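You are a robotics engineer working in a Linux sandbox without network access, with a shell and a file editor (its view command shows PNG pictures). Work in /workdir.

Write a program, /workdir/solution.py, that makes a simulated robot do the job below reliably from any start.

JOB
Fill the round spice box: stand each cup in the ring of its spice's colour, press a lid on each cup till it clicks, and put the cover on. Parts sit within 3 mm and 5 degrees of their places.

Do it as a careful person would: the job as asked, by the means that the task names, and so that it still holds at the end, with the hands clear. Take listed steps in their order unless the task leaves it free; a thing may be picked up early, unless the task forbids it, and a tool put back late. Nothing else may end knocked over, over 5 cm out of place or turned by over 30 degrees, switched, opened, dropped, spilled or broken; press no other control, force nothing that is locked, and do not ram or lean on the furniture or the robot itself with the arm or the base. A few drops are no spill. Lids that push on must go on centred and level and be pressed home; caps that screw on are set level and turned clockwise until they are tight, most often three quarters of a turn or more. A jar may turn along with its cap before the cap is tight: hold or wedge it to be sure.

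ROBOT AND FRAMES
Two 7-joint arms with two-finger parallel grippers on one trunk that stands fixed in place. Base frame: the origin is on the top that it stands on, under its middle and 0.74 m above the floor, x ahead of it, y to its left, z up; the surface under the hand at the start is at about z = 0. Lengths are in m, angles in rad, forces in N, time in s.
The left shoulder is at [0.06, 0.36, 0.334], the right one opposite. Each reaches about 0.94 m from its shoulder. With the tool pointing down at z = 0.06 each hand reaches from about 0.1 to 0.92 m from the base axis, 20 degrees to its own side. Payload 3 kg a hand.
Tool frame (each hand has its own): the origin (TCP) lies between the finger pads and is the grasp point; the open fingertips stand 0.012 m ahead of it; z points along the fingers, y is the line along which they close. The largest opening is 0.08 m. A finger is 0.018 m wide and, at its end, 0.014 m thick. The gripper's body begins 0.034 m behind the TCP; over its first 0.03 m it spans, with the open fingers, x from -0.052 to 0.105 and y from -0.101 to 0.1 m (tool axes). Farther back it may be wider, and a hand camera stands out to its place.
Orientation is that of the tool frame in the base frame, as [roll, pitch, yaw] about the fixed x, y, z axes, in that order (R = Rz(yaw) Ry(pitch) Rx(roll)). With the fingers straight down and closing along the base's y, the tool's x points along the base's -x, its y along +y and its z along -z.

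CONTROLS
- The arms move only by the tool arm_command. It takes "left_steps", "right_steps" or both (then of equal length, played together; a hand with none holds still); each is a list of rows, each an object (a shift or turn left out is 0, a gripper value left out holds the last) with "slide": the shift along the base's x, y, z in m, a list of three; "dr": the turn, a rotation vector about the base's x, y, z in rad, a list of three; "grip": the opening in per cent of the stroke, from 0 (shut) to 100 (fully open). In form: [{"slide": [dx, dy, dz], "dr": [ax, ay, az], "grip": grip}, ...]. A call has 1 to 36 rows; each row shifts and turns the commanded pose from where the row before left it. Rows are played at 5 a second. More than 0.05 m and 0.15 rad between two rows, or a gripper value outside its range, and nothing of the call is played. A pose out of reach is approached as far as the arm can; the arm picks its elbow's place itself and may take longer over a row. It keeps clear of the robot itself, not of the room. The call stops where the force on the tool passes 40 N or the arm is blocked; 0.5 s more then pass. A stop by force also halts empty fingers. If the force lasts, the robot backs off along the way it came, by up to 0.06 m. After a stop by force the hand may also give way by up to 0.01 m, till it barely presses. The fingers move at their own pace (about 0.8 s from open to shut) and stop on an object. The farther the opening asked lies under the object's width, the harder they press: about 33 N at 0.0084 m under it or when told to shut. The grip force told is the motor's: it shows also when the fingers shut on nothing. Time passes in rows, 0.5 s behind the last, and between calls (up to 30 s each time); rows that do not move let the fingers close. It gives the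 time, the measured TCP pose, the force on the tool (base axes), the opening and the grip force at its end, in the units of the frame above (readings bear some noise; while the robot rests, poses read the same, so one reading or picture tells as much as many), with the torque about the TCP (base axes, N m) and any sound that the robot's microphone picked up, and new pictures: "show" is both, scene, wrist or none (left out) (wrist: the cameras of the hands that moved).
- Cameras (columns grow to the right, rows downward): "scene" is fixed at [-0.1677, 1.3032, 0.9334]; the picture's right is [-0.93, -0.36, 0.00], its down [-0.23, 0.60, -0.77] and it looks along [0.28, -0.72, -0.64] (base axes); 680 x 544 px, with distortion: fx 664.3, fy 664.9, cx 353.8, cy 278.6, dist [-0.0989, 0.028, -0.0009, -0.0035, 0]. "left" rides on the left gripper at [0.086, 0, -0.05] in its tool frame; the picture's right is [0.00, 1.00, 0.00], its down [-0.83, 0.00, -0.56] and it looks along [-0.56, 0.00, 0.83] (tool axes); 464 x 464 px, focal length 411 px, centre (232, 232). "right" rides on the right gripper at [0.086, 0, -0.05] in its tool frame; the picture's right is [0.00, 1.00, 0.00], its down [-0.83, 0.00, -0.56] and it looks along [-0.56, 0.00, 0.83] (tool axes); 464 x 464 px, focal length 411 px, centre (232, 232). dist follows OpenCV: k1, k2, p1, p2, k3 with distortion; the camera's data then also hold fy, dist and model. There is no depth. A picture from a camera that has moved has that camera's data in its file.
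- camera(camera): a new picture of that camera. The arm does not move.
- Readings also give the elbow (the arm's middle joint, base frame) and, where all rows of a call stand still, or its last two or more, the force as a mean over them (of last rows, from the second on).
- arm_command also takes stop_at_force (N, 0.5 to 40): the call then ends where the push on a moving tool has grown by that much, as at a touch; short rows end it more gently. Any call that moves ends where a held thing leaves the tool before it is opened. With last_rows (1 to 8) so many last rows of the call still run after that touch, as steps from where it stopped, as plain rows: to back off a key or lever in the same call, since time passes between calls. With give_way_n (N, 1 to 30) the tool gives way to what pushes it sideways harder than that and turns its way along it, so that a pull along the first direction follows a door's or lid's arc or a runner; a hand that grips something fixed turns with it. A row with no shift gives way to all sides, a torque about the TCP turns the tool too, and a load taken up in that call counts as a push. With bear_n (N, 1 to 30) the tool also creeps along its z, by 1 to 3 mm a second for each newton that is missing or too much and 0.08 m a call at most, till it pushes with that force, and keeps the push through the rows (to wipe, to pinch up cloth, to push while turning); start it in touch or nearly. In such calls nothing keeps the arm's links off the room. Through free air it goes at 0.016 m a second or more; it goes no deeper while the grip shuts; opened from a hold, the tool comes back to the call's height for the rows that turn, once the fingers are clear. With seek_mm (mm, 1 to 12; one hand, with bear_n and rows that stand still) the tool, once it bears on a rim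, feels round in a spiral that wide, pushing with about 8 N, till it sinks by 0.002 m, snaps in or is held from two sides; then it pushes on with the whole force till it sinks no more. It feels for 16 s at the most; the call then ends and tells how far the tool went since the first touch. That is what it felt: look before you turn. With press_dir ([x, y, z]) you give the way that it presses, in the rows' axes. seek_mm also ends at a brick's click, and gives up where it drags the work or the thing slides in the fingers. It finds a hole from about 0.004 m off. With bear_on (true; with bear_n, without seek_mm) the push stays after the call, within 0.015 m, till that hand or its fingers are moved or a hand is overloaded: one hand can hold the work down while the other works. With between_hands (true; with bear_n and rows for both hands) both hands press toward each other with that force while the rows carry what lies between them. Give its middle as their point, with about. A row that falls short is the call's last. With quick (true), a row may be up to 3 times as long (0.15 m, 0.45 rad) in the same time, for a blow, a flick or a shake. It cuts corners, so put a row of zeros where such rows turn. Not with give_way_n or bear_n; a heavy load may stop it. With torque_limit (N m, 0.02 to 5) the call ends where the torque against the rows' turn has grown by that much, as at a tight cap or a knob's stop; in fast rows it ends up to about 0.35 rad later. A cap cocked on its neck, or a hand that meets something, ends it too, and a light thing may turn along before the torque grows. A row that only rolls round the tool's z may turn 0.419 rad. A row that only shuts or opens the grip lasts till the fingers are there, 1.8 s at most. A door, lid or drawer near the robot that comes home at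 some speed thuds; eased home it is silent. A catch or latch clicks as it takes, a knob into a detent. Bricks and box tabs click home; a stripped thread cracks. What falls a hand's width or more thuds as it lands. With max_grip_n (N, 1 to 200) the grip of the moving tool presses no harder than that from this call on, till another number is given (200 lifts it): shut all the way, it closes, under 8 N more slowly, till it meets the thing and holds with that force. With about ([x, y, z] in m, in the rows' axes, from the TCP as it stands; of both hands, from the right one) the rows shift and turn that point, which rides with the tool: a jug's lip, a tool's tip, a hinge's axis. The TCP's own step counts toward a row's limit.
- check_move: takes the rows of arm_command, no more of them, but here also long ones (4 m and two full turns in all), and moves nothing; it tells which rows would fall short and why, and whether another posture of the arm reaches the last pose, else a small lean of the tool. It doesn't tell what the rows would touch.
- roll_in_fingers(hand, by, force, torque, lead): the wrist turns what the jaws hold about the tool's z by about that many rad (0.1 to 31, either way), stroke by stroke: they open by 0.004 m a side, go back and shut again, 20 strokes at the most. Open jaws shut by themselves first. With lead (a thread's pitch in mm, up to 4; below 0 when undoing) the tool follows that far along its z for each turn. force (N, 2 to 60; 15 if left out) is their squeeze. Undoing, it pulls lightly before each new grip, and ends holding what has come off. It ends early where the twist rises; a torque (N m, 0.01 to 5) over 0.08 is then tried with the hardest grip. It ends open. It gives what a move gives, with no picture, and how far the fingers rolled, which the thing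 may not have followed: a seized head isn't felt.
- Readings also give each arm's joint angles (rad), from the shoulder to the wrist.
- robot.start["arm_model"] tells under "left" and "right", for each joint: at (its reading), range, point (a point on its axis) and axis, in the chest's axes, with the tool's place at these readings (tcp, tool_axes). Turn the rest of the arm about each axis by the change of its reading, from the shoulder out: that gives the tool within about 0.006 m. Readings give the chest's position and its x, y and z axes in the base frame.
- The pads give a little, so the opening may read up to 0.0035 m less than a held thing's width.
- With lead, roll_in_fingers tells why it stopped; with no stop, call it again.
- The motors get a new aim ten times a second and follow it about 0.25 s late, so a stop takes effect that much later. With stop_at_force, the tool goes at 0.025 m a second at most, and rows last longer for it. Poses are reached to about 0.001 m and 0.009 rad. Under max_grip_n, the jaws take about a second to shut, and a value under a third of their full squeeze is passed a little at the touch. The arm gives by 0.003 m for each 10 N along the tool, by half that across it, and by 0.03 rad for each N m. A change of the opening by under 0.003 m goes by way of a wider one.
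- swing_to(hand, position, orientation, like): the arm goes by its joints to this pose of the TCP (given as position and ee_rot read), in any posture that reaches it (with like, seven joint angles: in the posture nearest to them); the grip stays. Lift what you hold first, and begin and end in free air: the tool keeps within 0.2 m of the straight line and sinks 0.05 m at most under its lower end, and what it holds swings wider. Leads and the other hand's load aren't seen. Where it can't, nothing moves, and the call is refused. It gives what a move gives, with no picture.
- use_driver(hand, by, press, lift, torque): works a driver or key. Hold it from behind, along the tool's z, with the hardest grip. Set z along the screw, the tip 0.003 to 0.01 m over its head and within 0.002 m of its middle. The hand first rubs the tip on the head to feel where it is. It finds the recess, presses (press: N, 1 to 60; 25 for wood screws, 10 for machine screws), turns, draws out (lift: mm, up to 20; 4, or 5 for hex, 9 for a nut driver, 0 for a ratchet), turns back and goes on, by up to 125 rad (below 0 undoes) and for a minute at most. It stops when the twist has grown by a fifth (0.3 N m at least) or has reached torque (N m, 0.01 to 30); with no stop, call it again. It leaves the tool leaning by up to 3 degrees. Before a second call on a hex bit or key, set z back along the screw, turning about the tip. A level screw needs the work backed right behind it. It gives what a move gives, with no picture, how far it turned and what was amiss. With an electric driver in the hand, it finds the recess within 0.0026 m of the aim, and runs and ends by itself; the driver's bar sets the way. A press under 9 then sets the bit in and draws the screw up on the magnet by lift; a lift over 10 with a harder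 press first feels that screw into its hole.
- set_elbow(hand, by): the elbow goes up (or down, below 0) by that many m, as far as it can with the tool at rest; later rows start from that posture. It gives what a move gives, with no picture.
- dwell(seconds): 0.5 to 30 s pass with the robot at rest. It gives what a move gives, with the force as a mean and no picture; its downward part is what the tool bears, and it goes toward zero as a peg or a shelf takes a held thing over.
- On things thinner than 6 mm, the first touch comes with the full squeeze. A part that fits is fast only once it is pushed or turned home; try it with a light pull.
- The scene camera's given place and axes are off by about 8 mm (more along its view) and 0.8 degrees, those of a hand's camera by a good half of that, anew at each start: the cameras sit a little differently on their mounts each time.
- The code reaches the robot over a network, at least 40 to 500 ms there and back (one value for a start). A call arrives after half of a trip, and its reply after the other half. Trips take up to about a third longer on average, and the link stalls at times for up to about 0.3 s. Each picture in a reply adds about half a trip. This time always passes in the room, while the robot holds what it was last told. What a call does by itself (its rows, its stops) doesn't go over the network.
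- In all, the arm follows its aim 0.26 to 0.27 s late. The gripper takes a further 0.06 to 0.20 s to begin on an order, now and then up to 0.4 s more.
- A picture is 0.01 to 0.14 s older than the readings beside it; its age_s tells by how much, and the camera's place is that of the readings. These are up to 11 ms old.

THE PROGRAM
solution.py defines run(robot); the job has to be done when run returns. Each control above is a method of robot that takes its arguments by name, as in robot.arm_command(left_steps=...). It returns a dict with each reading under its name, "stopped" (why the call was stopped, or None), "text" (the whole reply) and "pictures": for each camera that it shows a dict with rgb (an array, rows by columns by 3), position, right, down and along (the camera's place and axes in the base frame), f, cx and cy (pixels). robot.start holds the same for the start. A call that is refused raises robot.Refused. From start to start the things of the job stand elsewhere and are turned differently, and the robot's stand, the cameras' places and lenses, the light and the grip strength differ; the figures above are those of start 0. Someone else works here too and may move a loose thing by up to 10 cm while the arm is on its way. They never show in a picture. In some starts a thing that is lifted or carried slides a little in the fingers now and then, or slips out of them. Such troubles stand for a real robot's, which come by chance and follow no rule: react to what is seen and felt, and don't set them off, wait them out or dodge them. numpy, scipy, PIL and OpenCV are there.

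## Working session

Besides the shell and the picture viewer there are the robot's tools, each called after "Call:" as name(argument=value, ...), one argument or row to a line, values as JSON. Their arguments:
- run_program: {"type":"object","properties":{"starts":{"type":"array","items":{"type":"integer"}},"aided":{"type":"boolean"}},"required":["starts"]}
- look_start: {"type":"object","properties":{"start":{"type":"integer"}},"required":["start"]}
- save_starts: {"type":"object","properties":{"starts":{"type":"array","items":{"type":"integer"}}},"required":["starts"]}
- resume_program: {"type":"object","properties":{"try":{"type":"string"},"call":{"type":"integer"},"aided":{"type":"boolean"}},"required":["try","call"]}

Start 0 reads:
time_s: 0.0
left_position: [0.4672, 0.4829, 0.3312]
left_ee_rot: [-3.142, 0.0, 3.142]
left_wrist_force: [-0.4, 0.2, -1.0]
left_wrist_torque: [0.02, 0.03, 0.0]
left_opening: 0.0801
left_finger_force: 0.1
left_joint angles: [-0.298, -0.368, 0.005, 2.461, 0.002, 1.049, -0.293]
left_elbow: [0.0261, 0.3463, 0.6579]
right_position: [0.5583, 0.0427, 0.325]
right_ee_rot: [-3.141, 0.0, -3.142]
right_wrist_force: [-0.1, -0.3, 0.1]
right_wrist_torque: [-0.01, -0.01, -0.02]
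right_opening: 0.0799
right_finger_force: 0.2
right_joint angles: [0.614, 0.286, 0.073, 1.705, -0.023, 1.15, 0.693]
right_elbow: [0.195, -0.257, 0.6141]
chest position: [-0.0, -0.0001, 0.3342]
chest axes: [[1.0, 0.0004, 0.0], [-0.0004, 1.0, 0.0], [0.0, 0.0, 1.0]]
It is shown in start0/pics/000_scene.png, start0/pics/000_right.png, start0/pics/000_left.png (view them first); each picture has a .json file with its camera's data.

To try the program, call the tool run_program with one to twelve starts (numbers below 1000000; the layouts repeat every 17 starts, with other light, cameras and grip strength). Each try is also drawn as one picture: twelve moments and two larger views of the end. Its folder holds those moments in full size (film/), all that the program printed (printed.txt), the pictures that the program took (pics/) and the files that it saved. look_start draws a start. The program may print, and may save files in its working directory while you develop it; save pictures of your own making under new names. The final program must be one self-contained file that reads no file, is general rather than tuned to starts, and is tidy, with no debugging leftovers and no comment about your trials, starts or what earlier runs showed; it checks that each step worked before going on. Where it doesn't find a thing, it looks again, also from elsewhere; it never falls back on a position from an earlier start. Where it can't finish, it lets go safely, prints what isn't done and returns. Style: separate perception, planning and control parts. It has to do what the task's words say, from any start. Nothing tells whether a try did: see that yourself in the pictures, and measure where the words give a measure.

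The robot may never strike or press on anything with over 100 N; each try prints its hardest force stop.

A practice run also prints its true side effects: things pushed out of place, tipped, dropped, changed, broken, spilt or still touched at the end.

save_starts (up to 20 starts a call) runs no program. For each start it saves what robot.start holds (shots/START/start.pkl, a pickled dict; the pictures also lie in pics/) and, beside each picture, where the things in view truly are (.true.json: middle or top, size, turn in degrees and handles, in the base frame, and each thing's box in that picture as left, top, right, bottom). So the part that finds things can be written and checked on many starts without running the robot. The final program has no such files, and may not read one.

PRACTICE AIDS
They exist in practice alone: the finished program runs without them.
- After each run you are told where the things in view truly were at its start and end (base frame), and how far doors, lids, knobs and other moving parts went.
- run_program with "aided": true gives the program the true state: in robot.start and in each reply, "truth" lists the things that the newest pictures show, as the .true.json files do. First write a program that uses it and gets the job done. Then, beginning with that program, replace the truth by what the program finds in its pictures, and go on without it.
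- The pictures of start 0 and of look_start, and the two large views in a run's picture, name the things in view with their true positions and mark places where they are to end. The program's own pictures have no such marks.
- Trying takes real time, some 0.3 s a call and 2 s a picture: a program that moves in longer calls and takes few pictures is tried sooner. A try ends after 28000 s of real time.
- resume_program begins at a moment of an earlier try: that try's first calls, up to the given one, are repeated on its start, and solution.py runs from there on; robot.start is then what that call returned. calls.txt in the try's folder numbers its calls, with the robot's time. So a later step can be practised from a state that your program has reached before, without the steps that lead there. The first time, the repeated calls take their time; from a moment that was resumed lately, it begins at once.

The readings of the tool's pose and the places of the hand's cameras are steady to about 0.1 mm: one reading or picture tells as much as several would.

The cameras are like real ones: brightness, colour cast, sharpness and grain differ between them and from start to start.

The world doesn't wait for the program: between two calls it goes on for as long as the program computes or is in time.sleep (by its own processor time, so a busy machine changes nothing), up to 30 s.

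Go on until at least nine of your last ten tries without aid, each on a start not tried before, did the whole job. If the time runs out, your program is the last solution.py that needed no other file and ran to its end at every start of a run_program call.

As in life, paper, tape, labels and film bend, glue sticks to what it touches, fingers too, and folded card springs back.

```bash
cd /workdir; ls -laR . | head -50; cat start0/pics/*.json; nproc; python3 -c "import cv2, scipy, numpy; print(cv2.__version__, scipy.__version__, numpy.__version__)"
```

```text
.:
total 16
drwxr-xr-x  4 agent agent 4096 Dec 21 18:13 .
drwxr-xr-x 22 root  root  4096 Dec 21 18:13 ..
drwxr-xr-x  2 agent agent 4096 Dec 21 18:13 pics
drwxr-xr-x  3 agent agent 4096 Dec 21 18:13 start0

./pics:
total 8
drwxr-xr-x 2 agent agent 4096 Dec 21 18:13 .
drwxr-xr-x 4 agent agent 4096 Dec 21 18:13 ..

./start0:
total 12
drwxr-xr-x 3 agent agent 4096 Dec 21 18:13 .
drwxr-xr-x 4 agent agent 4096 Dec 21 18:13 ..
drwxr-xr-x 2 agent agent 4096 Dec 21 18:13 pics

./start0/pics:
total 1004
drwxr-xr-x 2 agent agent   4096 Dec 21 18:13 .
drwxr-xr-x 3 agent agent   4096 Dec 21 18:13 ..
-rw-r--r-- 1 agent agent    194 Jan  1  1970 000_left.json
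-rw-r--r-- 1 agent agent 274839 Jan  1  1970 000_left.png
-rw-r--r-- 1 agent agent    192 Jan  1  1970 000_right.json
-rw-r--r-- 1 agent agent 233266 Jan  1  1970 000_right.png
-rw-r--r-- 1 agent agent    279 Jan  1  1970 000_scene.json
-rw-r--r-- 1 agent agent 495552 Jan  1  1970 000_scene.png
{"position": [0.3811, 0.483, 0.3811], "right": [-0.0005, 1.0, 0.0005], "down": [0.8275, 0.0002, 0.5614], "along": [0.5614, 0.0007, -0.8275], "f": 411.1, "cx": 232.0, "cy": 232.0, "age_s": 0.029}{"position": [0.4718, 0.0426, 0.3763], "right": [-0.0003, 1.0, 0.0005], "down": [0.8276, -0.0, 0.5613], "along": [0.5613, 0.0006, -0.8276], "f": 411.1, "cx": 232.0, "cy": 232.0, "age_s": 0.05}{"position": [-0.1677, 1.3032, 0.9334], "right": [-0.9339, -0.3576, 0.0], "down": [-0.2279, 0.5951, -0.7707], "along": [0.2756, -0.7197, -0.6372], "f": 664.3, "cx": 353.8, "cy": 278.6, "fy": 664.9, "dist": [-0.0989, 0.028, -0.0009, -0.0035, 0], "model": "radial", "age_s": 0.041}2
4.12.0 1.16.1 2.3.5
```

View /workdir/start0/pics/000_scene.png

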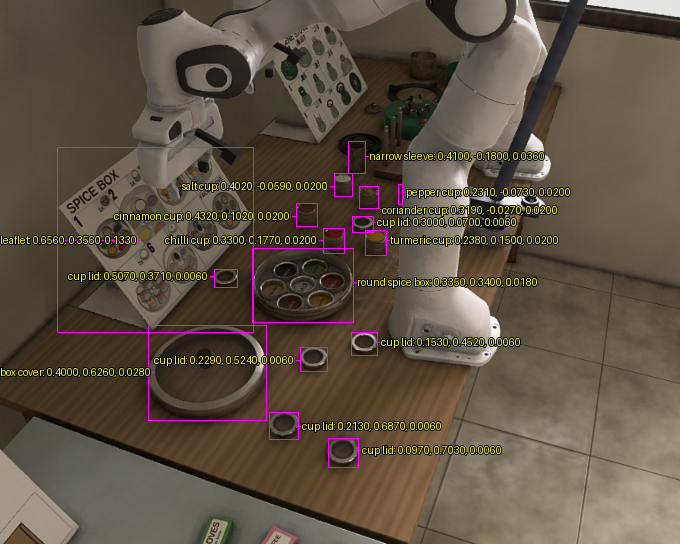

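View /workdir/start0/pics/000_right.png

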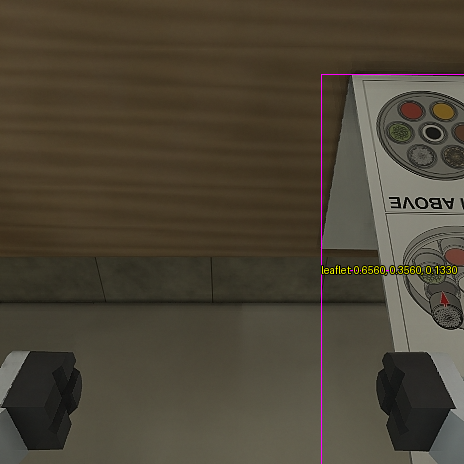

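View /workdir/start0/pics/000_left.png

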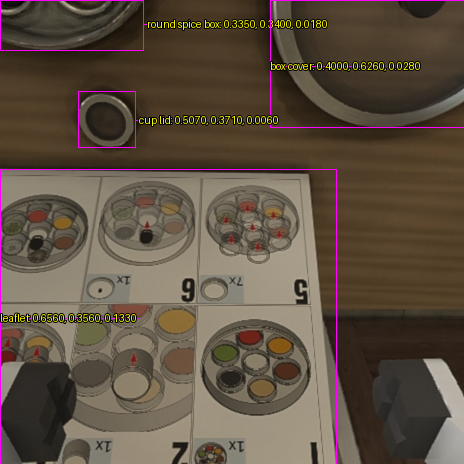

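Call:
save_starts(
  starts=[0,1,2,3,4,5,6,7,8,9,10,11,12,13,14,15,16],
)

```text
shots/0: start.pkl, pics/000_scene.true.json, pics/000_right.true.json, pics/000_left.true.json
shots/1: start.pkl, pics/000_scene.true.json, pics/000_right.true.json, pics/000_left.true.json
shots/2: start.pkl, pics/000_scene.true.json, pics/000_right.true.json, pics/000_left.true.json
shots/3: start.pkl, pics/000_scene.true.json, pics/000_right.true.json, pics/000_left.true.json
shots/4: start.pkl, pics/000_scene.true.json, pics/000_right.true.json, pics/000_left.true.json
shots/5: start.pkl, pics/000_scene.true.json, pics/000_right.true.json, pics/000_left.true.json
shots/6: start.pkl, pics/000_scene.true.json, pics/000_right.true.json, pics/000_left.true.json
shots/7: start.pkl, pics/000_scene.true.json, pics/000_right.true.json, pics/000_left.true.json
shots/8: start.pkl, pics/000_scene.true.json, pics/000_right.true.json, pics/000_left.true.json
shots/9: start.pkl, pics/000_scene.true.json, pics/000_right.true.json, pics/000_left.true.json
shots/10: start.pkl, pics/000_scene.true.json, pics/000_right.true.json, pics/000_left.true.json
shots/11: start.pkl, pics/000_scene.true.json, pics/000_right.true.json, pics/000_left.true.json
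shots/12: start.pkl, pics/000_scene.true.json, pics/000_right.true.json, pics/000_left.true.json
shots/13: start.pkl, pics/000_scene.true.json, pics/000_right.true.json, pics/000_left.true.json
shots/14: start.pkl, pics/000_scene.true.json, pics/000_right.true.json, pics/000_left.true.json
shots/15: start.pkl, pics/000_scene.true.json, pics/000_right.true.json, pics/000_left.true.json
shots/16: start.pkl, pics/000_scene.true.json, pics/000_right.true.json, pics/000_left.true.json
```

```bash
cd /workdir; ls -R shots/0; cat shots/0/pics/000_scene.true.json; echo; python3 -c "
import pickle
s=pickle.load(open('shots/0/start.pkl','rb'))
for k,v in s.items():
    if k=='pictures':
        for c,p in v.items(): print(c,{a:(b if a!='rgb' else b.shape) for a,b in p.items()})
    else: print(k,v)
"
```

```text
shots/0:
pics
start.pkl

shots/0/pics:
000_left.json
000_left.png
000_left.true.json
000_right.json
000_right.png
000_right.true.json
000_scene.json
000_scene.png
000_scene.true.json
{"time_s": 0.0, "things": [{"name": "round spice box", "centre": [0.335, 0.34, 0.018], "size": [0.215, 0.215, 0.035], "yaw": -90.0, "tilt": 0, "foot_top_z": [0.0, 0.035], "box": [252, 248, 353, 322]}, {"name": "salt cup", "centre": [0.402, -0.059, 0.02], "size": [0.048, 0.048, 0.04], "yaw": -122.0, "tilt": 0, "foot_top_z": [0.0, 0.04], "box": [334, 173, 352, 196]}, {"name": "turmeric cup", "centre": [0.238, 0.15, 0.02], "size": [0.048, 0.048, 0.04], "yaw": -154.0, "tilt": 0, "foot_top_z": [0.0, 0.04], "box": [365, 230, 386, 255]}, {"name": "chilli cup", "centre": [0.33, 0.177, 0.02], "size": [0.048, 0.048, 0.04], "yaw": -74.0, "tilt": 0, "foot_top_z": [0.0, 0.04], "box": [323, 228, 344, 253]}, {"name": "pepper cup", "centre": [0.231, -0.073, 0.02], "size": [0.048, 0.048, 0.04], "yaw": -6.0,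 "tilt": 0, "foot_top_z": [0.0, 0.04], "box": [398, 184, 402, 204]}, {"name": "coriander cup", "centre": [0.319, -0.027, 0.02], "size": [0.048, 0.048, 0.04], "yaw": 123.0, "tilt": 0, "foot_top_z": [0.0, 0.04], "box": [359, 186, 378, 208]}, {"name": "cinnamon cup", "centre": [0.432, 0.102, 0.02], "size": [0.048, 0.048, 0.04], "yaw": 0.0, "tilt": 0, "foot_top_z": [0.0, 0.04], "box": [296, 203, 317, 226]}, {"name": "box cover", "centre": [0.4, 0.626, 0.028], "size": [0.217, 0.217, 0.055], "yaw": 95.0, "tilt": 0, "foot_top_z": [0.0, 0.055], "box": [148, 325, 266, 420]}, {"name": "cup lid", "centre": [0.3, 0.07, 0.006], "size": [0.05, 0.05, 0.012], "yaw": 165.0, "tilt": 0, "foot_top_z": [0.0, 0.012], "box": [352, 216, 373, 232]}, {"name": "cup lid", "centre": [0.507, 0.371, 0.006], "size": [0.05, 0.05, 0.012], "yaw": -169.0, "tilt": 0, "foot_top_z": [0.0, 0.012], "box": [214, 269, 237, 287]}, {"name": "cup lid", "centre": [0.229, 0.524, 0.006], "size": [0.05, 0.05, 0.012], "yaw": 75.0, "tilt": 0, "foot_top_z": [0.0, 0.012], "box": [300, 347, 327, 371]}, {"name": "cup lid", "centre": [0.097, 0.703, 0.006], "size": [0.05, 0.05, 0.012], "yaw": 14.0, "tilt": 0, "foot_top_z": [0.0, 0.012], "box": [328, 438, 358, 467]}, {"name": "cup lid", "centre": [0.153, 0.452, 0.006], "size": [0.05, 0.05, 0.012], "yaw": 169.0, "tilt": 0, "foot_top_z": [0.0, 0.012], "box": [351, 332, 377, 355]}, {"name": "cup lid", "centre": [0.213, 0.687, 0.006], "size": [0.05, 0.05, 0.012], "yaw": -34.0, "tilt": 0, "foot_top_z": [0.0, 0.012], "box": [269, 412, 298, 439]}, {"name": "leaflet", "centre": [0.656, 0.356, 0.133], "size": [0.42, 0.193, 0.265], "yaw": -91.0, "tilt": 0, "foot_top_z": [0.0, 0.265], "box": [57, 147, 253, 332]}, {"name": "narrow sleeve", "centre": [0.41, -0.18, 0.036], "size": [0.048, 0.048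, 0.072], "yaw": 90.0, "tilt": 0, "foot_top_z": [0.0, 0.072], "box": [348, 141, 365, 173]}]}
stopped None
text time_s: 0.0
left_position: [0.4672, 0.4829, 0.3312]
left_ee_rot: [-3.142, 0.0, 3.142]
left_wrist_force: [-0.4, 0.2, -1.0]
left_wrist_torque: [0.02, 0.03, 0.0]
left_opening: 0.0801
left_finger_force: 0.1
left_joint angles: [-0.298, -0.368, 0.005, 2.461, 0.002, 1.049, -0.293]
left_elbow: [0.0261, 0.3463, 0.6579]
right_position: [0.5583, 0.0427, 0.325]
right_ee_rot: [-3.141, 0.0, -3.142]
right_wrist_force: [-0.1, -0.3, 0.1]
right_wrist_torque: [-0.01, -0.01, -0.02]
right_opening: 0.0799
right_finger_force: 0.2
right_joint angles: [0.614, 0.286, 0.073, 1.705, -0.023, 1.15, 0.693]
right_elbow: [0.195, -0.257, 0.6141]
chest position: [-0.0, -0.0001, 0.3342]
chest axes: [[1.0, 0.0004, 0.0], [-0.0004, 1.0, 0.0], [0.0, 0.0, 1.0]]
time_s 0.0
left_position [0.4672, 0.4829, 0.3312]
left_ee_rot [-3.142, 0.0, 3.142]
left_wrist_force [-0.4, 0.2, -1.0]
left_wrist_torque [0.02, 0.03, 0.0]
left_opening 0.0801
left_finger_force 0.1
left_joint angles [-0.298, -0.368, 0.005, 2.461, 0.002, 1.049, -0.293]
left_elbow [0.0261, 0.3463, 0.6579]
right_position [0.5583, 0.0427, 0.325]
right_ee_rot [-3.141, 0.0, -3.142]
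right_wrist_force [-0.1, -0.3, 0.1]
right_wrist_torque [-0.01, -0.01, -0.02]
right_opening 0.0799
right_finger_force 0.2
right_joint angles [0.614, 0.286, 0.073, 1.705, -0.023, 1.15, 0.693]
right_elbow [0.195, -0.257, 0.6141]
chest position [-0.0, -0.0001, 0.3342]
chest axes [[1.0, 0.0004, 0.0], [-0.0004, 1.0, 0.0], [0.0, 0.0, 1.0]]
scene {'position': array([-0.1677,  1.3032,  0.9334]), 'right': array([-0.9339, -0.3576,  0.    ]), 'down': array([-0.2279,  0.5951, -0.7707]), 'along': array([ 0.2756, -0.7197, -0.6372]), 'f': 664.3, 'cx': 353.8, 'cy': 278.6, 'fy': 664.9, 'dist': array([-0.0989,  0.028 , -0.0009, -0.0035,  0.    ]), 'model': 'radial', 'age_s': 0.041, 'rgb': (544, 680, 3)}
right {'position': array([0.4718, 0.0426, 0.3763]), 'right': array([-3.e-04,  1.e+00,  5.e-04]), 'down': array([ 0.8276, -0.    ,  0.5613]), 'along': array([ 5.613e-01,  6.000e-04, -8.276e-01]), 'f': 411.1, 'cx': 232.0, 'cy': 232.0, 'age_s': 0.05, 'rgb': (464, 464, 3)}
left {'position': array([0.3811, 0.483 , 0.3811]), 'right': array([-5.e-04,  1.e+00,  5.e-04]), 'down': array([8.275e-01, 2.000e-04, 5.614e-01]), 'along': array([ 5.614e-01,  7.000e-04, -8.275e-01]), 'f': 411.1, 'cx': 232.0, 'cy': 232.0, 'age_s': 0.029, 'rgb': (464, 464, 3)}
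arm_model {'left': {'at': [-0.29828, -0.36757, 0.00559, 2.46109, 0.00227, 1.04807, -0.29391], 'range': [[-2.86234, 2.86234], [-1.72788, 1.72788], [-2.86234, 2.86234], [0.10472, 3.03687], [-2.86234, 2.86234], [-0.57596, 3.12414], [-3.64774, 2.07694]], 'point': [[0.06, 0.36, 0.0], [0.06, 0.36, 0.0], [-0.0485, 0.3266, 0.2949], [0.0252, 0.3488, 0.3246], [0.3831, 0.4571, 0.2043], [0.3831, 0.4571, 0.2043], [0.4673, 0.4826, 0.0973]], 'axis': [[0.0, 0.0, -1.0], [-0.2939, 0.9558, 0.0], [0.3435, 0.1056, -0.9332], [-0.2889, 0.9574, 0.002], [-0.8292, -0.2513, 0.4993], [-0.29, 0.957, 0.0], [0.0, 0.0, 1.0]], 'slides': [False, False, False, False, False, False, False], 'tcp': [0.4673, 0.4826, -0.0027], 'tool_axes': [[-1.0, -0.0003, 0.0], [-0.0003, 1.0, 0.0], [0.0, 0.0, -1.0]]}, 'right': {'at': [0.61505, 0.28693, 0.07261, 1.70606, -0.02251, 1.14947, 0.69359], 'range': [[-2.86234, 2.86234], [-1.72788, 1.72788], [-2.86234, 2.86234], [0.10472, 3.03687], [-2.86234, 2.86234], [-0.57596, 3.12414], [-3.64774, 2.07694]], 'point': [[0.06, -0.36, 0.0], [0.06, -0.36, 0.0], [0.1331, -0.3084, 0.3031], [0.1941, -0.258, 0.2798], [0.4906, -0.0137, 0.198], [0.4906, -0.0137, 0.198], [0.5582, 0.0426, 0.091]], 'axis': [[0.0, 0.0, 1.0], [-0.577, 0.8167, 0.0], [0.2312, 0.1633, 0.9591], [-0.6323, 0.7744, 0.0205], [0.7015, 0.5836, -0.409], [-0.6396, 0.7687, 0.0], [0.0, 0.0, -1.0]], 'slides': [False, False, False, False, False, False, False], 'tcp': [0.5582, 0.0426, -0.009], 'tool_axes': [[-1.0, -0.0003, 0.0], [-0.0003, 1.0, 0.0], [0.0, 0.0, -1.0]]}}
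```

```bash
cd /workdir; mkdir -p dev; cat > dev/mont.py <<'E'
import pickle,cv2,numpy as np
for g in range(0,17,4):
    ims=[]
    for i in range(g,g+4):
        if i>16: ims.append(np.zeros((544,680,3),np.uint8)); continue
        s=pickle.load(open(f'shots/{i}/start.pkl','rb'))
        im=s['scene']['rgb'].copy()
        cv2.putText(im,str(i),(5,20),0,0.7,(255,255,0),2)
        ims.append(im)
    m=np.vstack([np.hstack(ims[:2]),np.hstack(ims[2:])])
    cv2.imwrite(f'dev/m{g}.png',m[:,:,::-1])
E
python3 dev/mont.py
python3 - <<'E'
import json,pickle
for i in range(17):
    s=pickle.load(open(f'/workdir/shots/{i}/start.pkl','rb'))
    print('---',i,s['left_position'],s['right_position'],s['scene']['position'],s['scene']['along'],s['scene']['f'],s['scene']['rgb'].shape,s['left']['rgb'].shape,s['left']['f'],s['left'].get('dist'))
    seen={}
    for c in ['scene','left','right']:
        for t in json.load(open(f'/workdir/shots/{i}/pics/000_{c}.true.json'))['things']:
            seen[(t['name'],tuple(t['centre']))]=t
    for k,t in sorted(seen.items()):
        print('   ',t['name'],t['centre'],t['size'],t['yaw'],t['tilt'])
E
```

```text
Traceback (most recent call last):
  File "/workdir/dev/mont.py", line 7, in <module>
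    im=s['scene']['rgb'].copy()
       ~^^^^^^^^^
KeyError: 'scene'
Traceback (most recent call last):
  File "<stdin>", line 4, in <module>
KeyError: 'scene'
```

```bash
cd /workdir; sed -i "s/s\['scene'\]/s['pictures']['scene']/" dev/mont.py; python3 dev/mont.py
python3 - <<'E'
import json,pickle
for i in range(17):
    s=pickle.load(open(f'/workdir/shots/{i}/start.pkl','rb'))
    p=s['pictures']
    print('---',i,s['left_position'],s['right_position'],p['scene']['position'],p['scene']['along'],p['scene']['f'],p['scene']['rgb'].shape,p['left']['rgb'].shape,p['left']['f'],p['left'].get('dist'))
    seen={}
    for c in ['scene','left','right']:
        for t in json.load(open(f'/workdir/shots/{i}/pics/000_{c}.true.json'))['things']:
            seen[(t['name'],tuple(t['centre']))]=t
    for k,t in sorted(seen.items()):
        print('   ',t['name'],t['centre'],t['size'],t['yaw'],t['tilt'])
E
```

```text
--- 0 [0.4672, 0.4829, 0.3312] [0.5583, 0.0427, 0.325] [-0.1677  1.3032  0.9334] [ 0.2756 -0.7197 -0.6372] 664.3 (544, 680, 3) (464, 464, 3) 411.1 None
    box cover [0.4, 0.626, 0.028] [0.217, 0.217, 0.055] 95.0 0
    chilli cup [0.33, 0.177, 0.02] [0.048, 0.048, 0.04] -74.0 0
    cinnamon cup [0.432, 0.102, 0.02] [0.048, 0.048, 0.04] 0.0 0
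    coriander cup [0.319, -0.027, 0.02] [0.048, 0.048, 0.04] 123.0 0
    cup lid [0.097, 0.703, 0.006] [0.05, 0.05, 0.012] 14.0 0
    cup lid [0.153, 0.452, 0.006] [0.05, 0.05, 0.012] 169.0 0
    cup lid [0.213, 0.687, 0.006] [0.05, 0.05, 0.012] -34.0 0
    cup lid [0.229, 0.524, 0.006] [0.05, 0.05, 0.012] 75.0 0
    cup lid [0.3, 0.07, 0.006] [0.05, 0.05, 0.012] 165.0 0
    cup lid [0.507, 0.371, 0.006] [0.05, 0.05, 0.012] -169.0 0
    leaflet [0.656, 0.356, 0.133] [0.42, 0.193, 0.265] -91.0 0
    narrow sleeve [0.41, -0.18, 0.036] [0.048, 0.048, 0.072] 90.0 0
    pepper cup [0.231, -0.073, 0.02] [0.048, 0.048, 0.04] -6.0 0
    round spice box [0.335, 0.34, 0.018] [0.215, 0.215, 0.035] -90.0 0
    salt cup [0.402, -0.059, 0.02] [0.048, 0.048, 0.04] -122.0 0
    turmeric cup [0.238, 0.15, 0.02] [0.048, 0.048, 0.04] -154.0 0
--- 1 [0.635, 0.196, 0.2464] [0.6942, -0.3601, 0.2461] [-0.0787 -0.0552  1.1294] [ 0.2671  0.0234 -0.9634] 449.1 (544, 680, 3) (464, 464, 3) 411.1 None
    box cover [0.426, 0.269, 0.028] [0.217, 0.217, 0.055] 89.0 0
    cardamom cup [0.495, -0.046, 0.02] [0.048, 0.048, 0.04] -175.0 0
    chilli cup [0.121, -0.244, 0.02] [0.048, 0.048, 0.04] 61.0 0
    cinnamon cup [0.515, -0.17, 0.02] [0.048, 0.048, 0.04] -116.0 0
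    coriander cup [0.513, 0.087, 0.02] [0.048, 0.048, 0.04] -146.0 0
    cup lid [0.037, 0.156, 0.006] [0.05, 0.05, 0.012] -89.0 0
    cup lid [0.121, 0.077, 0.006] [0.05, 0.05, 0.012] 10.0 0
    cup lid [0.206, -0.213, 0.006] [0.05, 0.05, 0.012] -169.0 0
    cup lid [0.234, 0.365, 0.006] [0.05, 0.05, 0.012] -11.0 0
    cup lid [0.247, 0.269, 0.006] [0.05, 0.05, 0.012] 180.0 0
    cup lid [0.326, 0.458, 0.006] [0.05, 0.05, 0.012] -128.0 0
    cup lid [0.453, -0.273, 0.006] [0.05, 0.05, 0.012] 86.0 0
    pepper cup [0.126, -0.065, 0.02] [0.048, 0.048, 0.04] -103.0 0
    round spice box [0.334, 0.009, 0.018] [0.215, 0.215, 0.035] -92.0 0
    salt cup [0.285, -0.212, 0.02] [0.048, 0.048, 0.04] -39.0 0
    turmeric cup [0.235, -0.377, 0.02] [0.048, 0.048, 0.04] 62.0 0
--- 2 [0.5727, 0.0383, 0.2406] [0.4497, -0.3389, 0.2646] [ 0.0372 -0.1194  1.1023] [ 0.2108  0.0324 -0.977 ] 643.6 (544, 680, 3) (464, 464, 3) 411.1 None
    box cover [0.41, 0.195, 0.028] [0.217, 0.217, 0.055] 84.0 0
    cardamom cup [0.46, -0.224, 0.02] [0.048, 0.048, 0.04] 55.0 0
    chilli cup [0.253, -0.227, 0.02] [0.048, 0.048, 0.04] -108.0 0
    cinnamon cup [0.474, -0.432, 0.02] [0.048, 0.048, 0.04] 141.0 0
    coriander cup [0.281, -0.343, 0.02] [0.048, 0.048, 0.04] 4.0 0
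    cup lid [0.051, 0.148, 0.006] [0.05, 0.05, 0.012] 49.0 0
    cup lid [0.074, -0.224, 0.006] [0.05, 0.05, 0.012] 38.0 0
    cup lid [0.148, 0.264, 0.006] [0.05, 0.05, 0.012] 161.0 0
    cup lid [0.198, -0.022, 0.006] [0.05, 0.05, 0.012] -145.0 0
    cup lid [0.202, 0.061, 0.006] [0.05, 0.05, 0.012] 115.0 0
    cup lid [0.355, -0.229, 0.006] [0.05, 0.05, 0.012] 24.0 0
    cup lid [0.47, 0.355, 0.006] [0.05, 0.05, 0.012] 178.0 0
    pepper cup [0.163, -0.163, 0.02] [0.048, 0.048, 0.04] 45.0 0
    round spice box [0.367, -0.062, 0.018] [0.215, 0.215, 0.035] -86.0 0
    salt cup [0.377, -0.319, 0.02] [0.048, 0.048, 0.04] 112.0 0
    turmeric cup [0.304, -0.473, 0.02] [0.048, 0.048, 0.04] -118.0 0
--- 3 [0.365, 0.5576, 0.2944] [0.673, 0.0014, 0.2459] [ 0.1207 -0.1897  0.9592] [ 0.1415  0.4218 -0.8956] 548.4 (544, 680, 3) (464, 464, 3) 411.1 None
    box cover [0.385, 0.597, 0.028] [0.217, 0.217, 0.055] 91.0 0
    cardamom cup [0.339, 0.162, 0.02] [0.048, 0.048, 0.04] -91.0 0
    chilli cup [0.326, 0.045, 0.02] [0.048, 0.048, 0.04] 156.0 0
    cinnamon cup [0.404, 0.08, 0.02] [0.048, 0.048, 0.04] -75.0 0
    coriander cup [0.504, 0.264, 0.02] [0.048, 0.048, 0.04] 130.0 0
    cup lid [0.134, 0.738, 0.006] [0.05, 0.05, 0.012] 61.0 0
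    cup lid [0.194, 0.64, 0.006] [0.05, 0.05, 0.012] -169.0 0
    cup lid [0.195, 0.048, 0.006] [0.05, 0.05, 0.012] 48.0 0
    cup lid [0.22, 0.509, 0.006] [0.05, 0.05, 0.012] -138.0 0
    cup lid [0.354, 0.755, 0.006] [0.05, 0.05, 0.012] 8.0 0
    cup lid [0.448, 0.168, 0.006] [0.05, 0.05, 0.012] 71.0 0
    cup lid [0.515, 0.396, 0.006] [0.05, 0.05, 0.012] -86.0 0
    pepper cup [0.189, -0.086, 0.02] [0.048, 0.048, 0.04] -157.0 0
    round spice box [0.339, 0.336, 0.018] [0.215, 0.215, 0.035] -3.0 0
    salt cup [0.283, -0.066, 0.02] [0.048, 0.048, 0.04] -137.0 0
    turmeric cup [0.147, 0.17, 0.02] [0.048, 0.048, 0.04] 173.0 0
--- 4 [0.4247, 0.4783, 0.3489] [0.4777, 0.0848, 0.2522] [0.0371 0.1743 1.1626] [ 0.1776  0.0076 -0.9841] 459.8 (544, 680, 3) (464, 464, 3) 411.1 None
    box cover [0.358, 0.519, 0.028] [0.217, 0.217, 0.055] 86.0 0
    cardamom cup [0.234, 0.076, 0.02] [0.048, 0.048, 0.04] 113.0 0
    chilli cup [0.063, 0.155, 0.02] [0.048, 0.048, 0.04] -58.0 0
    cinnamon cup [0.488, 0.057, 0.02] [0.048, 0.048, 0.04] -166.0 0
    cup lid [0.18, 0.444, 0.006] [0.05, 0.05, 0.012] 96.0 0
    cup lid [0.193, 0.255, 0.006] [0.05, 0.05, 0.012] -88.0 0
    cup lid [0.306, -0.101, 0.006] [0.05, 0.05, 0.012] -60.0 0
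    cup lid [0.339, 0.042, 0.006] [0.05, 0.05, 0.012] 59.0 0
    cup lid [0.418, 0.696, 0.006] [0.05, 0.05, 0.012] 129.0 0
    leaflet [0.667, 0.258, 0.133] [0.42, 0.193, 0.265] -90.0 0
    narrow sleeve [0.41, -0.28, 0.036] [0.048, 0.048, 0.072] 90.0 0
    pepper cup [0.105, 0.001, 0.02] [0.048, 0.048, 0.04] -170.0 0
    round spice box [0.422, 0.237, 0.018] [0.215, 0.215, 0.035] -11.0 0
    salt cup [0.252, -0.182, 0.02] [0.048, 0.048, 0.04] 158.0 0
    steel post [0.33, -0.29, 0.072] [0.012, 0.012, 0.133] 90.0 0
    turmeric cup [0.187, -0.016, 0.02] [0.048, 0.048, 0.04] -23.0 0
--- 5 [0.0684, 0.7798, 0.258] [0.5999, 0.0263, 0.2683] [ 0.0197 -0.269   0.8611] [ 0.2875  0.5827 -0.7601] 515.0 (544, 680, 3) (464, 464, 3) 411.1 None
    box cover [0.425, 0.678, 0.028] [0.217, 0.217, 0.055] 93.0 0
    cardamom cup [0.294, 0.08, 0.02] [0.048, 0.048, 0.04] 149.0 0
    chilli cup [0.105, 0.106, 0.02] [0.048, 0.048, 0.04] -159.0 0
    cinnamon cup [0.502, 0.329, 0.02] [0.048, 0.048, 0.04] 27.0 0
    coriander cup [0.152, 0.233, 0.02] [0.048, 0.048, 0.04] -118.0 0
    cup lid [0.053, 0.596, 0.006] [0.05, 0.05, 0.012] -15.0 0
    cup lid [0.12, 0.764, 0.006] [0.05, 0.05, 0.012] 25.0 0
    cup lid [0.174, 0.615, 0.006] [0.05, 0.05, 0.012] -110.0 0
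    cup lid [0.27, 0.225, 0.006] [0.05, 0.05, 0.012] -87.0 0
    cup lid [0.341, 0.853, 0.006] [0.05, 0.05, 0.012] 25.0 0
    cup lid [0.464, 0.213, 0.006] [0.05, 0.05, 0.012] -164.0 0
    cup lid [0.502, 0.469, 0.006] [0.05, 0.05, 0.012] 57.0 0
    pepper cup [0.181, 0.483, 0.02] [0.048, 0.048, 0.04] -94.0 0
    round spice box [0.335, 0.44, 0.018] [0.215, 0.215, 0.035] -90.0 0
    salt cup [0.456, 0.1, 0.02] [0.048, 0.048, 0.04] -79.0 0
    turmeric cup [0.363, 0.241, 0.02] [0.048, 0.048, 0.04] -161.0 0
--- 6 [0.6362, 0.0932, 0.2689] [0.5573, -0.3991, 0.3435] [-0.1445  0.3134  0.9563] [ 0.3859 -0.4107 -0.8261] 456.6 (544, 680, 3) (464, 464, 3) 411.1 None
    box cover [0.414, 0.179, 0.028] [0.217, 0.217, 0.055] 91.0 0
    cardamom cup [0.325, -0.352, 0.02] [0.048, 0.048, 0.04] -88.0 0
    chilli cup [0.106, -0.009, 0.02] [0.048, 0.048, 0.04] 76.0 0
    cinnamon cup [0.475, -0.345, 0.02] [0.048, 0.048, 0.04] 153.0 0
    coriander cup [0.434, -0.248, 0.02] [0.048, 0.048, 0.04] 99.0 0
    cup lid [0.07, 0.217, 0.006] [0.05, 0.05, 0.012] 144.0 0
    cup lid [0.137, 0.105, 0.006] [0.05, 0.05, 0.012] 100.0 0
    cup lid [0.244, 0.119, 0.006] [0.05, 0.05, 0.012] -51.0 0
    cup lid [0.329, -0.496, 0.006] [0.05, 0.05, 0.012] 128.0 0
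    cup lid [0.482, -0.448, 0.006] [0.05, 0.05, 0.012] 170.0 0
    leaflet [0.654, -0.098, 0.133] [0.42, 0.193, 0.265] -89.0 0
    narrow sleeve [0.41, -0.58, 0.036] [0.048, 0.048, 0.072] 90.0 0
    pepper cup [0.265, -0.255, 0.02] [0.048, 0.048, 0.04] 62.0 0
    round spice box [0.335, -0.063, 0.018] [0.215, 0.215, 0.035] -85.0 0
    salt cup [0.346, -0.231, 0.02] [0.048, 0.048, 0.04] -131.0 0
    turmeric cup [0.506, -0.082, 0.02] [0.048, 0.048, 0.04] -71.0 0
--- 7 [0.453, 0.496, 0.3419] [0.6201, 0.0756, 0.301] [-0.2881  0.8892  0.778 ] [ 0.4928 -0.5516 -0.6729] 499.1 (544, 680, 3) (464, 464, 3) 411.1 None
    box cover [0.4, 0.598, 0.028] [0.217, 0.217, 0.055] 90.0 0
    cinnamon cup [0.478, 0.262, 0.02] [0.048, 0.048, 0.04] -9.0 0
    coriander cup [0.448, 0.049, 0.02] [0.048, 0.048, 0.04] 173.0 0
    cup lid [0.101, 0.058, 0.006] [0.05, 0.05, 0.012] -105.0 0
    cup lid [0.134, 0.619, 0.006] [0.05, 0.05, 0.012] -113.0 0
    cup lid [0.148, 0.475, 0.006] [0.05, 0.05, 0.012] -132.0 0
    cup lid [0.175, 0.72, 0.006] [0.05, 0.05, 0.012] 68.0 0
    cup lid [0.36, 0.759, 0.006] [0.05, 0.05, 0.012] 119.0 0
    cup lid [0.473, 0.753, 0.006] [0.05, 0.05, 0.012] 168.0 0
    leaflet [0.654, 0.355, 0.133] [0.42, 0.193, 0.265] -92.0 0
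    pepper cup [0.387, 0.141, 0.02] [0.048, 0.048, 0.04] 111.0 0
    round spice box [0.323, 0.347, 0.018] [0.215, 0.215, 0.035] -91.0 0
    salt cup [0.523, -0.014, 0.02] [0.048, 0.048, 0.04] -27.0 0
    turmeric cup [0.18, -0.071, 0.02] [0.048, 0.048, 0.04] 13.0 0
--- 8 [0.5575, 0.0491, 0.3252] [0.5115, -0.4235, 0.2379] [0.0821 0.0383 1.1037] [ 0.1804 -0.1104 -0.9774] 558.4 (544, 680, 3) (464, 464, 3) 411.1 None
    box cover [0.409, 0.194, 0.028] [0.217, 0.217, 0.055] 86.0 0
    cardamom cup [0.335, -0.304, 0.02] [0.048, 0.048, 0.04] 102.0 0
    chilli cup [0.49, -0.183, 0.02] [0.048, 0.048, 0.04] 9.0 0
    cinnamon cup [0.476, -0.257, 0.02] [0.048, 0.048, 0.04] 180.0 0
    coriander cup [0.312, -0.209, 0.02] [0.048, 0.048, 0.04] 85.0 0
    cup lid [0.129, -0.085, 0.006] [0.05, 0.05, 0.012] -69.0 0
    cup lid [0.168, 0.133, 0.006] [0.05, 0.05, 0.012] 113.0 0
    cup lid [0.169, -0.23, 0.006] [0.05, 0.05, 0.012] -15.0 0
    cup lid [0.171, 0.27, 0.006] [0.05, 0.05, 0.012] 11.0 0
    cup lid [0.245, 0.293, 0.006] [0.05, 0.05, 0.012] 99.0 0
    cup lid [0.249, 0.388, 0.006] [0.05, 0.05, 0.012] 11.0 0
    cup lid [0.315, -0.433, 0.006] [0.05, 0.05, 0.012] -49.0 0
    pepper cup [0.466, -0.38, 0.02] [0.048, 0.048, 0.04] 99.0 0
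    round spice box [0.335, -0.06, 0.018] [0.215, 0.215, 0.035] -90.0 0
    salt cup [0.249, -0.285, 0.02] [0.048, 0.048, 0.04] 42.0 0
    turmeric cup [0.197, -0.419, 0.02] [0.048, 0.048, 0.04] -65.0 0
--- 9 [0.3251, 0.4457, 0.3148] [0.4847, 0.0222, 0.2956] [-0.0749 -0.1744  0.9179] [ 0.421   0.3901 -0.8189] 652.7 (544, 680, 3) (464, 464, 3) 411.1 None
    box cover [0.419, 0.597, 0.028] [0.217, 0.217, 0.055] 91.0 0
    cardamom cup [0.274, 0.069, 0.02] [0.048, 0.048, 0.04] 73.0 0
    chilli cup [0.371, 0.173, 0.02] [0.048, 0.048, 0.04] 176.0 0
    cinnamon cup [0.492, 0.14, 0.02] [0.048, 0.048, 0.04] -70.0 0
    coriander cup [0.484, 0.439, 0.02] [0.048, 0.048, 0.04] 175.0 0
    cup lid [0.132, 0.208, 0.006] [0.05, 0.05, 0.012] -81.0 0
    cup lid [0.247, 0.186, 0.006] [0.05, 0.05, 0.012] -6.0 0
    cup lid [0.257, 0.571, 0.006] [0.05, 0.05, 0.012] 13.0 0
    cup lid [0.475, -0.006, 0.006] [0.05, 0.05, 0.012] -78.0 0
    narrow sleeve [0.41, -0.18, 0.036] [0.048, 0.048, 0.072] 90.0 0
    pepper cup [0.044, 0.176, 0.02] [0.048, 0.048, 0.04] 148.0 0
    round spice box [0.323, 0.35, 0.018] [0.215, 0.215, 0.035] -83.0 0
    salt cup [0.211, -0.013, 0.02] [0.048, 0.048, 0.04] -165.0 0
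    steel post [0.33, -0.25, 0.072] [0.012, 0.012, 0.133] 90.0 0
    steel post [0.33, -0.19, 0.072] [0.012, 0.012, 0.133] 90.0 0
    turmeric cup [0.377, 0.034, 0.02] [0.048, 0.048, 0.04] 149.0 0
--- 10 [0.6284, 0.2906, 0.2706] [0.6342, -0.2243, 0.2395] [-0.1239 -0.3079  0.935 ] [ 0.4036  0.4081 -0.8189] 548.3 (544, 680, 3) (464, 464, 3) 411.1 None
    box cover [0.406, 0.312, 0.028] [0.217, 0.217, 0.055] 88.0 0
    chilli cup [0.4, -0.184, 0.02] [0.048, 0.048, 0.04] -127.0 0
    cinnamon cup [0.171, -0.018, 0.02] [0.048, 0.048, 0.04] 106.0 0
    coriander cup [0.208, -0.207, 0.02] [0.048, 0.048, 0.04] 116.0 0
    cup lid [0.095, 0.236, 0.006] [0.05, 0.05, 0.012] 47.0 0
    cup lid [0.149, 0.1, 0.006] [0.05, 0.05, 0.012] -113.0 0
    cup lid [0.163, 0.475, 0.006] [0.05, 0.05, 0.012] -76.0 0
    cup lid [0.187, 0.204, 0.006] [0.05, 0.05, 0.012] 15.0 0
    cup lid [0.21, 0.381, 0.006] [0.05, 0.05, 0.012] -9.0 0
    cup lid [0.497, 0.053, 0.006] [0.05, 0.05, 0.012] 130.0 0
    cup lid [0.545, -0.225, 0.006] [0.05, 0.05, 0.012] 179.0 0
    leaflet [0.657, 0.062, 0.133] [0.42, 0.193, 0.265] -92.0 0
    pepper cup [0.183, -0.121, 0.02] [0.048, 0.048, 0.04] -81.0 0
    round spice box [0.335, 0.04, 0.018] [0.215, 0.215, 0.035] -90.0 0
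    salt cup [0.093, -0.143, 0.02] [0.048, 0.048, 0.04] -38.0 0
    turmeric cup [0.495, -0.067, 0.02] [0.048, 0.048, 0.04] -49.0 0
--- 11 [0.4995, 0.4494, 0.3152] [0.556, -0.0582, 0.272] [0.0867 0.1003 1.1225] [ 0.1154  0.0216 -0.9931] 518.9 (544, 680, 3) (464, 464, 3) 411.1 None
    box cover [0.398, 0.371, 0.028] [0.217, 0.217, 0.055] 94.0 0
    cardamom cup [0.421, -0.031, 0.02] [0.048, 0.048, 0.04] -86.0 0
    chilli cup [0.246, -0.046, 0.02] [0.048, 0.048, 0.04] -89.0 0
    cinnamon cup [0.554, -0.173, 0.02] [0.048, 0.048, 0.04] 146.0 0
    coriander cup [0.405, -0.104, 0.02] [0.048, 0.048, 0.04] 87.0 0
    cup lid [0.138, 0.217, 0.006] [0.05, 0.05, 0.012] -69.0 0
    cup lid [0.171, -0.106, 0.006] [0.05, 0.05, 0.012] -92.0 0
    cup lid [0.18, 0.13, 0.006] [0.05, 0.05, 0.012] -21.0 0
    cup lid [0.192, 0.3, 0.006] [0.05, 0.05, 0.012] 159.0 0
    cup lid [0.199, 0.408, 0.006] [0.05, 0.05, 0.012] 110.0 0
    cup lid [0.246, 0.57, 0.006] [0.05, 0.05, 0.012] -76.0 0
    cup lid [0.466, -0.208, 0.006] [0.05, 0.05, 0.012] -95.0 0
    pepper cup [0.308, -0.207, 0.02] [0.048, 0.048, 0.04] -14.0 0
    round spice box [0.336, 0.128, 0.018] [0.215, 0.215, 0.035] -90.0 0
    salt cup [0.294, -0.112, 0.02] [0.048, 0.048, 0.04] -175.0 0
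    turmeric cup [0.179, -0.243, 0.02] [0.048, 0.048, 0.04] -169.0 0
--- 12 [0.4309, 0.5151, 0.3449] [0.5317, -0.0419, 0.2466] [0.0515 0.1832 1.1553] [ 0.1381 -0.0529 -0.989 ] 618.3 (544, 680, 3) (464, 464, 3) 411.1 None
    box cover [0.402, 0.425, 0.028] [0.217, 0.217, 0.055] 91.0 0
    cardamom cup [0.123, -0.173, 0.02] [0.048, 0.048, 0.04] 47.0 0
    chilli cup [0.138, 0.033, 0.02] [0.048, 0.048, 0.04] 104.0 0
    cinnamon cup [0.392, -0.06, 0.02] [0.048, 0.048, 0.04] -94.0 0
    coriander cup [0.303, -0.019, 0.02] [0.048, 0.048, 0.04] 141.0 0
    cup lid [0.056, 0.169, 0.006] [0.05, 0.05, 0.012] 21.0 0
    cup lid [0.141, 0.135, 0.006] [0.05, 0.05, 0.012] -161.0 0
    cup lid [0.145, 0.46, 0.006] [0.05, 0.05, 0.012] 65.0 0
    cup lid [0.265, -0.213, 0.006] [0.05, 0.05, 0.012] 23.0 0
    cup lid [0.356, 0.605, 0.006] [0.05, 0.05, 0.012] 64.0 0
    cup lid [0.477, -0.15, 0.006] [0.05, 0.05, 0.012] -62.0 0
    leaflet [0.628, 0.034, 0.133] [0.42, 0.193, 0.265] -90.0 0
    pepper cup [0.353, -0.16, 0.02] [0.048, 0.048, 0.04] -108.0 0
    round spice box [0.342, 0.152, 0.018] [0.215, 0.215, 0.035] -91.0 0
    salt cup [0.403, -0.282, 0.02] [0.048, 0.048, 0.04] 130.0 0
    turmeric cup [0.12, -0.088, 0.02] [0.048, 0.048, 0.04] -134.0 0
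--- 13 [0.0686, 0.78, 0.2384] [0.5507, 0.1013, 0.3469] [-0.0843  1.191   1.2759] [ 0.2252 -0.5349 -0.8143] 613.9 (544, 680, 3) (464, 464, 3) 411.1 None
    box cover [0.4, 0.698, 0.028] [0.217, 0.217, 0.055] 90.0 0
    cardamom cup [0.283, 0.206, 0.02] [0.048, 0.048, 0.04] -99.0 0
    chilli cup [0.531, 0.29, 0.02] [0.048, 0.048, 0.04] 112.0 0
    cinnamon cup [0.431, 0.034, 0.02] [0.048, 0.048, 0.04] -125.0 0
    coriander cup [0.529, 0.182, 0.02] [0.048, 0.048, 0.04] 68.0 0
    cup lid [0.03, 0.724, 0.006] [0.05, 0.05, 0.012] -69.0 0
    cup lid [0.094, 0.529, 0.006] [0.05, 0.05, 0.012] 81.0 0
    cup lid [0.148, 0.16, 0.006] [0.05, 0.05, 0.012] -1.0 0
    cup lid [0.174, 0.745, 0.006] [0.05, 0.05, 0.012] -54.0 0
    cup lid [0.2, 0.661, 0.006] [0.05, 0.05, 0.012] 162.0 0
    cup lid [0.292, 0.867, 0.006] [0.05, 0.05, 0.012] -30.0 0
    cup lid [0.378, 0.164, 0.006] [0.05, 0.05, 0.012] -154.0 0
    curry powder box [0.035, 1.02, 0.01] [0.085, 0.04, 0.02] -86.0 0
    round spice box [0.329, 0.453, 0.018] [0.215, 0.215, 0.035] -91.0 0
    salt cup [0.514, 0.03, 0.02] [0.048, 0.048, 0.04] 152.0 0
    turmeric cup [0.397, 0.252, 0.02] [0.048, 0.048, 0.04] 90.0 0
--- 14 [0.3104, 0.4835, 0.3329] [0.5403, 0.0201, 0.3051] [-0.0803 -0.2728  0.9239] [ 0.3165  0.4488 -0.8357] 511.8 (544, 680, 3) (464, 464, 3) 411.1 None
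    box cover [0.422, 0.509, 0.028] [0.217, 0.217, 0.055] 86.0 0
    cardamom cup [0.534, -0.046, 0.02] [0.048, 0.048, 0.04] 93.0 0
    chilli cup [0.164, 0.086, 0.02] [0.048, 0.048, 0.04] 25.0 0
    cinnamon cup [0.507, 0.033, 0.02] [0.048, 0.048, 0.04] -70.0 0
    coriander cup [0.278, -0.143, 0.02] [0.048, 0.048, 0.04] -48.0 0
    cup lid [0.166, 0.272, 0.006] [0.05, 0.05, 0.012] -2.0 0
    cup lid [0.244, 0.467, 0.006] [0.05, 0.05, 0.012] 119.0 0
    cup lid [0.256, 0.675, 0.006] [0.05, 0.05, 0.012] -36.0 0
    cup lid [0.383, 0.031, 0.006] [0.05, 0.05, 0.012] -11.0 0
    cup lid [0.402, 0.677, 0.006] [0.05, 0.05, 0.012] 134.0 0
    cup lid [0.407, -0.11, 0.006] [0.05, 0.05, 0.012] 169.0 0
    leaflet [0.66, 0.301, 0.133] [0.42, 0.193, 0.265] -92.0 0
    pepper cup [0.098, 0.172, 0.02] [0.048, 0.048, 0.04] -79.0 0
    round spice box [0.359, 0.253, 0.018] [0.215, 0.215, 0.035] -96.0 0
    salt cup [0.175, -0.122, 0.02] [0.048, 0.048, 0.04] -115.0 0
    turmeric cup [0.18, -0.206, 0.02] [0.048, 0.048, 0.04] 5.0 0
--- 15 [0.5537, 0.0828, 0.3379] [0.3859, -0.3442, 0.3272] [-0.0272  0.0567  1.1068] [ 0.2601 -0.1037 -0.96  ] 589.6 (544, 680, 3) (464, 464, 3) 411.1 None
    box cover [0.404, 0.224, 0.028] [0.217, 0.217, 0.055] 88.0 0
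    cardamom cup [0.255, -0.372, 0.02] [0.048, 0.048, 0.04] 8.0 0
    chilli cup [0.162, -0.138, 0.02] [0.048, 0.048, 0.04] -9.0 0
    cinnamon cup [0.531, -0.327, 0.02] [0.048, 0.048, 0.04] 71.0 0
    coriander cup [0.108, -0.05, 0.02] [0.048, 0.048, 0.04] -149.0 0
    cup lid [0.042, 0.237, 0.006] [0.05, 0.05, 0.012] -146.0 0
    cup lid [0.154, 0.144, 0.006] [0.05, 0.05, 0.012] -46.0 0
    cup lid [0.162, 0.25, 0.006] [0.05, 0.05, 0.012] 65.0 0
    cup lid [0.186, -0.22, 0.006] [0.05, 0.05, 0.012] -19.0 0
    cup lid [0.243, 0.299, 0.006] [0.05, 0.05, 0.012] 72.0 0
    cup lid [0.381, -0.464, 0.006] [0.05, 0.05, 0.012] 76.0 0
    cup lid [0.41, -0.364, 0.006] [0.05, 0.05, 0.012] -42.0 0
    pepper cup [0.488, -0.489, 0.02] [0.048, 0.048, 0.04] 125.0 0
    round spice box [0.327, -0.049, 0.018] [0.215, 0.215, 0.035] -89.0 0
    salt cup [0.397, -0.276, 0.02] [0.048, 0.048, 0.04] -148.0 0
    turmeric cup [0.302, -0.261, 0.02] [0.048, 0.048, 0.04] 97.0 0
--- 16 [0.648, 0.2625, 0.2947] [0.5122, -0.2597, 0.3391] [0.0751 0.9182 0.7033] [ 0.1774 -0.7774 -0.6035] 526.7 (544, 680, 3) (464, 464, 3) 411.1 None
    box cover [0.372, 0.302, 0.028] [0.217, 0.217, 0.055] 97.0 0
    cardamom cup [0.265, -0.304, 0.02] [0.048, 0.048, 0.04] -153.0 0
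    chilli cup [0.163, -0.147, 0.02] [0.048, 0.048, 0.04] 93.0 0
    cinnamon cup [0.513, 0.026, 0.02] [0.048, 0.048, 0.04] -143.0 0
    coriander cup [0.559, -0.346, 0.02] [0.048, 0.048, 0.04] -149.0 0
    cup lid [0.197, 0.284, 0.006] [0.05, 0.05, 0.012] 91.0 0
    cup lid [0.199, 0.45, 0.006] [0.05, 0.05, 0.012] -44.0 0
    cup lid [0.298, 0.489, 0.006] [0.05, 0.05, 0.012] -11.0 0
    cup lid [0.424, -0.164, 0.006] [0.05, 0.05, 0.012] 122.0 0
    cup lid [0.443, -0.361, 0.006] [0.05, 0.05, 0.012] -40.0 0
    leaflet [0.666, 0.002, 0.133] [0.42, 0.193, 0.265] -90.0 0
    narrow sleeve [0.41, -0.48, 0.036] [0.048, 0.048, 0.072] 90.0 0
    pepper cup [0.337, -0.189, 0.02] [0.048, 0.048, 0.04] 110.0 0
    round spice box [0.323, 0.035, 0.018] [0.215, 0.215, 0.035] -85.0 0
    salt cup [0.5, -0.204, 0.02] [0.048, 0.048, 0.04] 89.0 0
    turmeric cup [0.426, -0.249, 0.02] [0.048, 0.048, 0.04] -76.0 0
```

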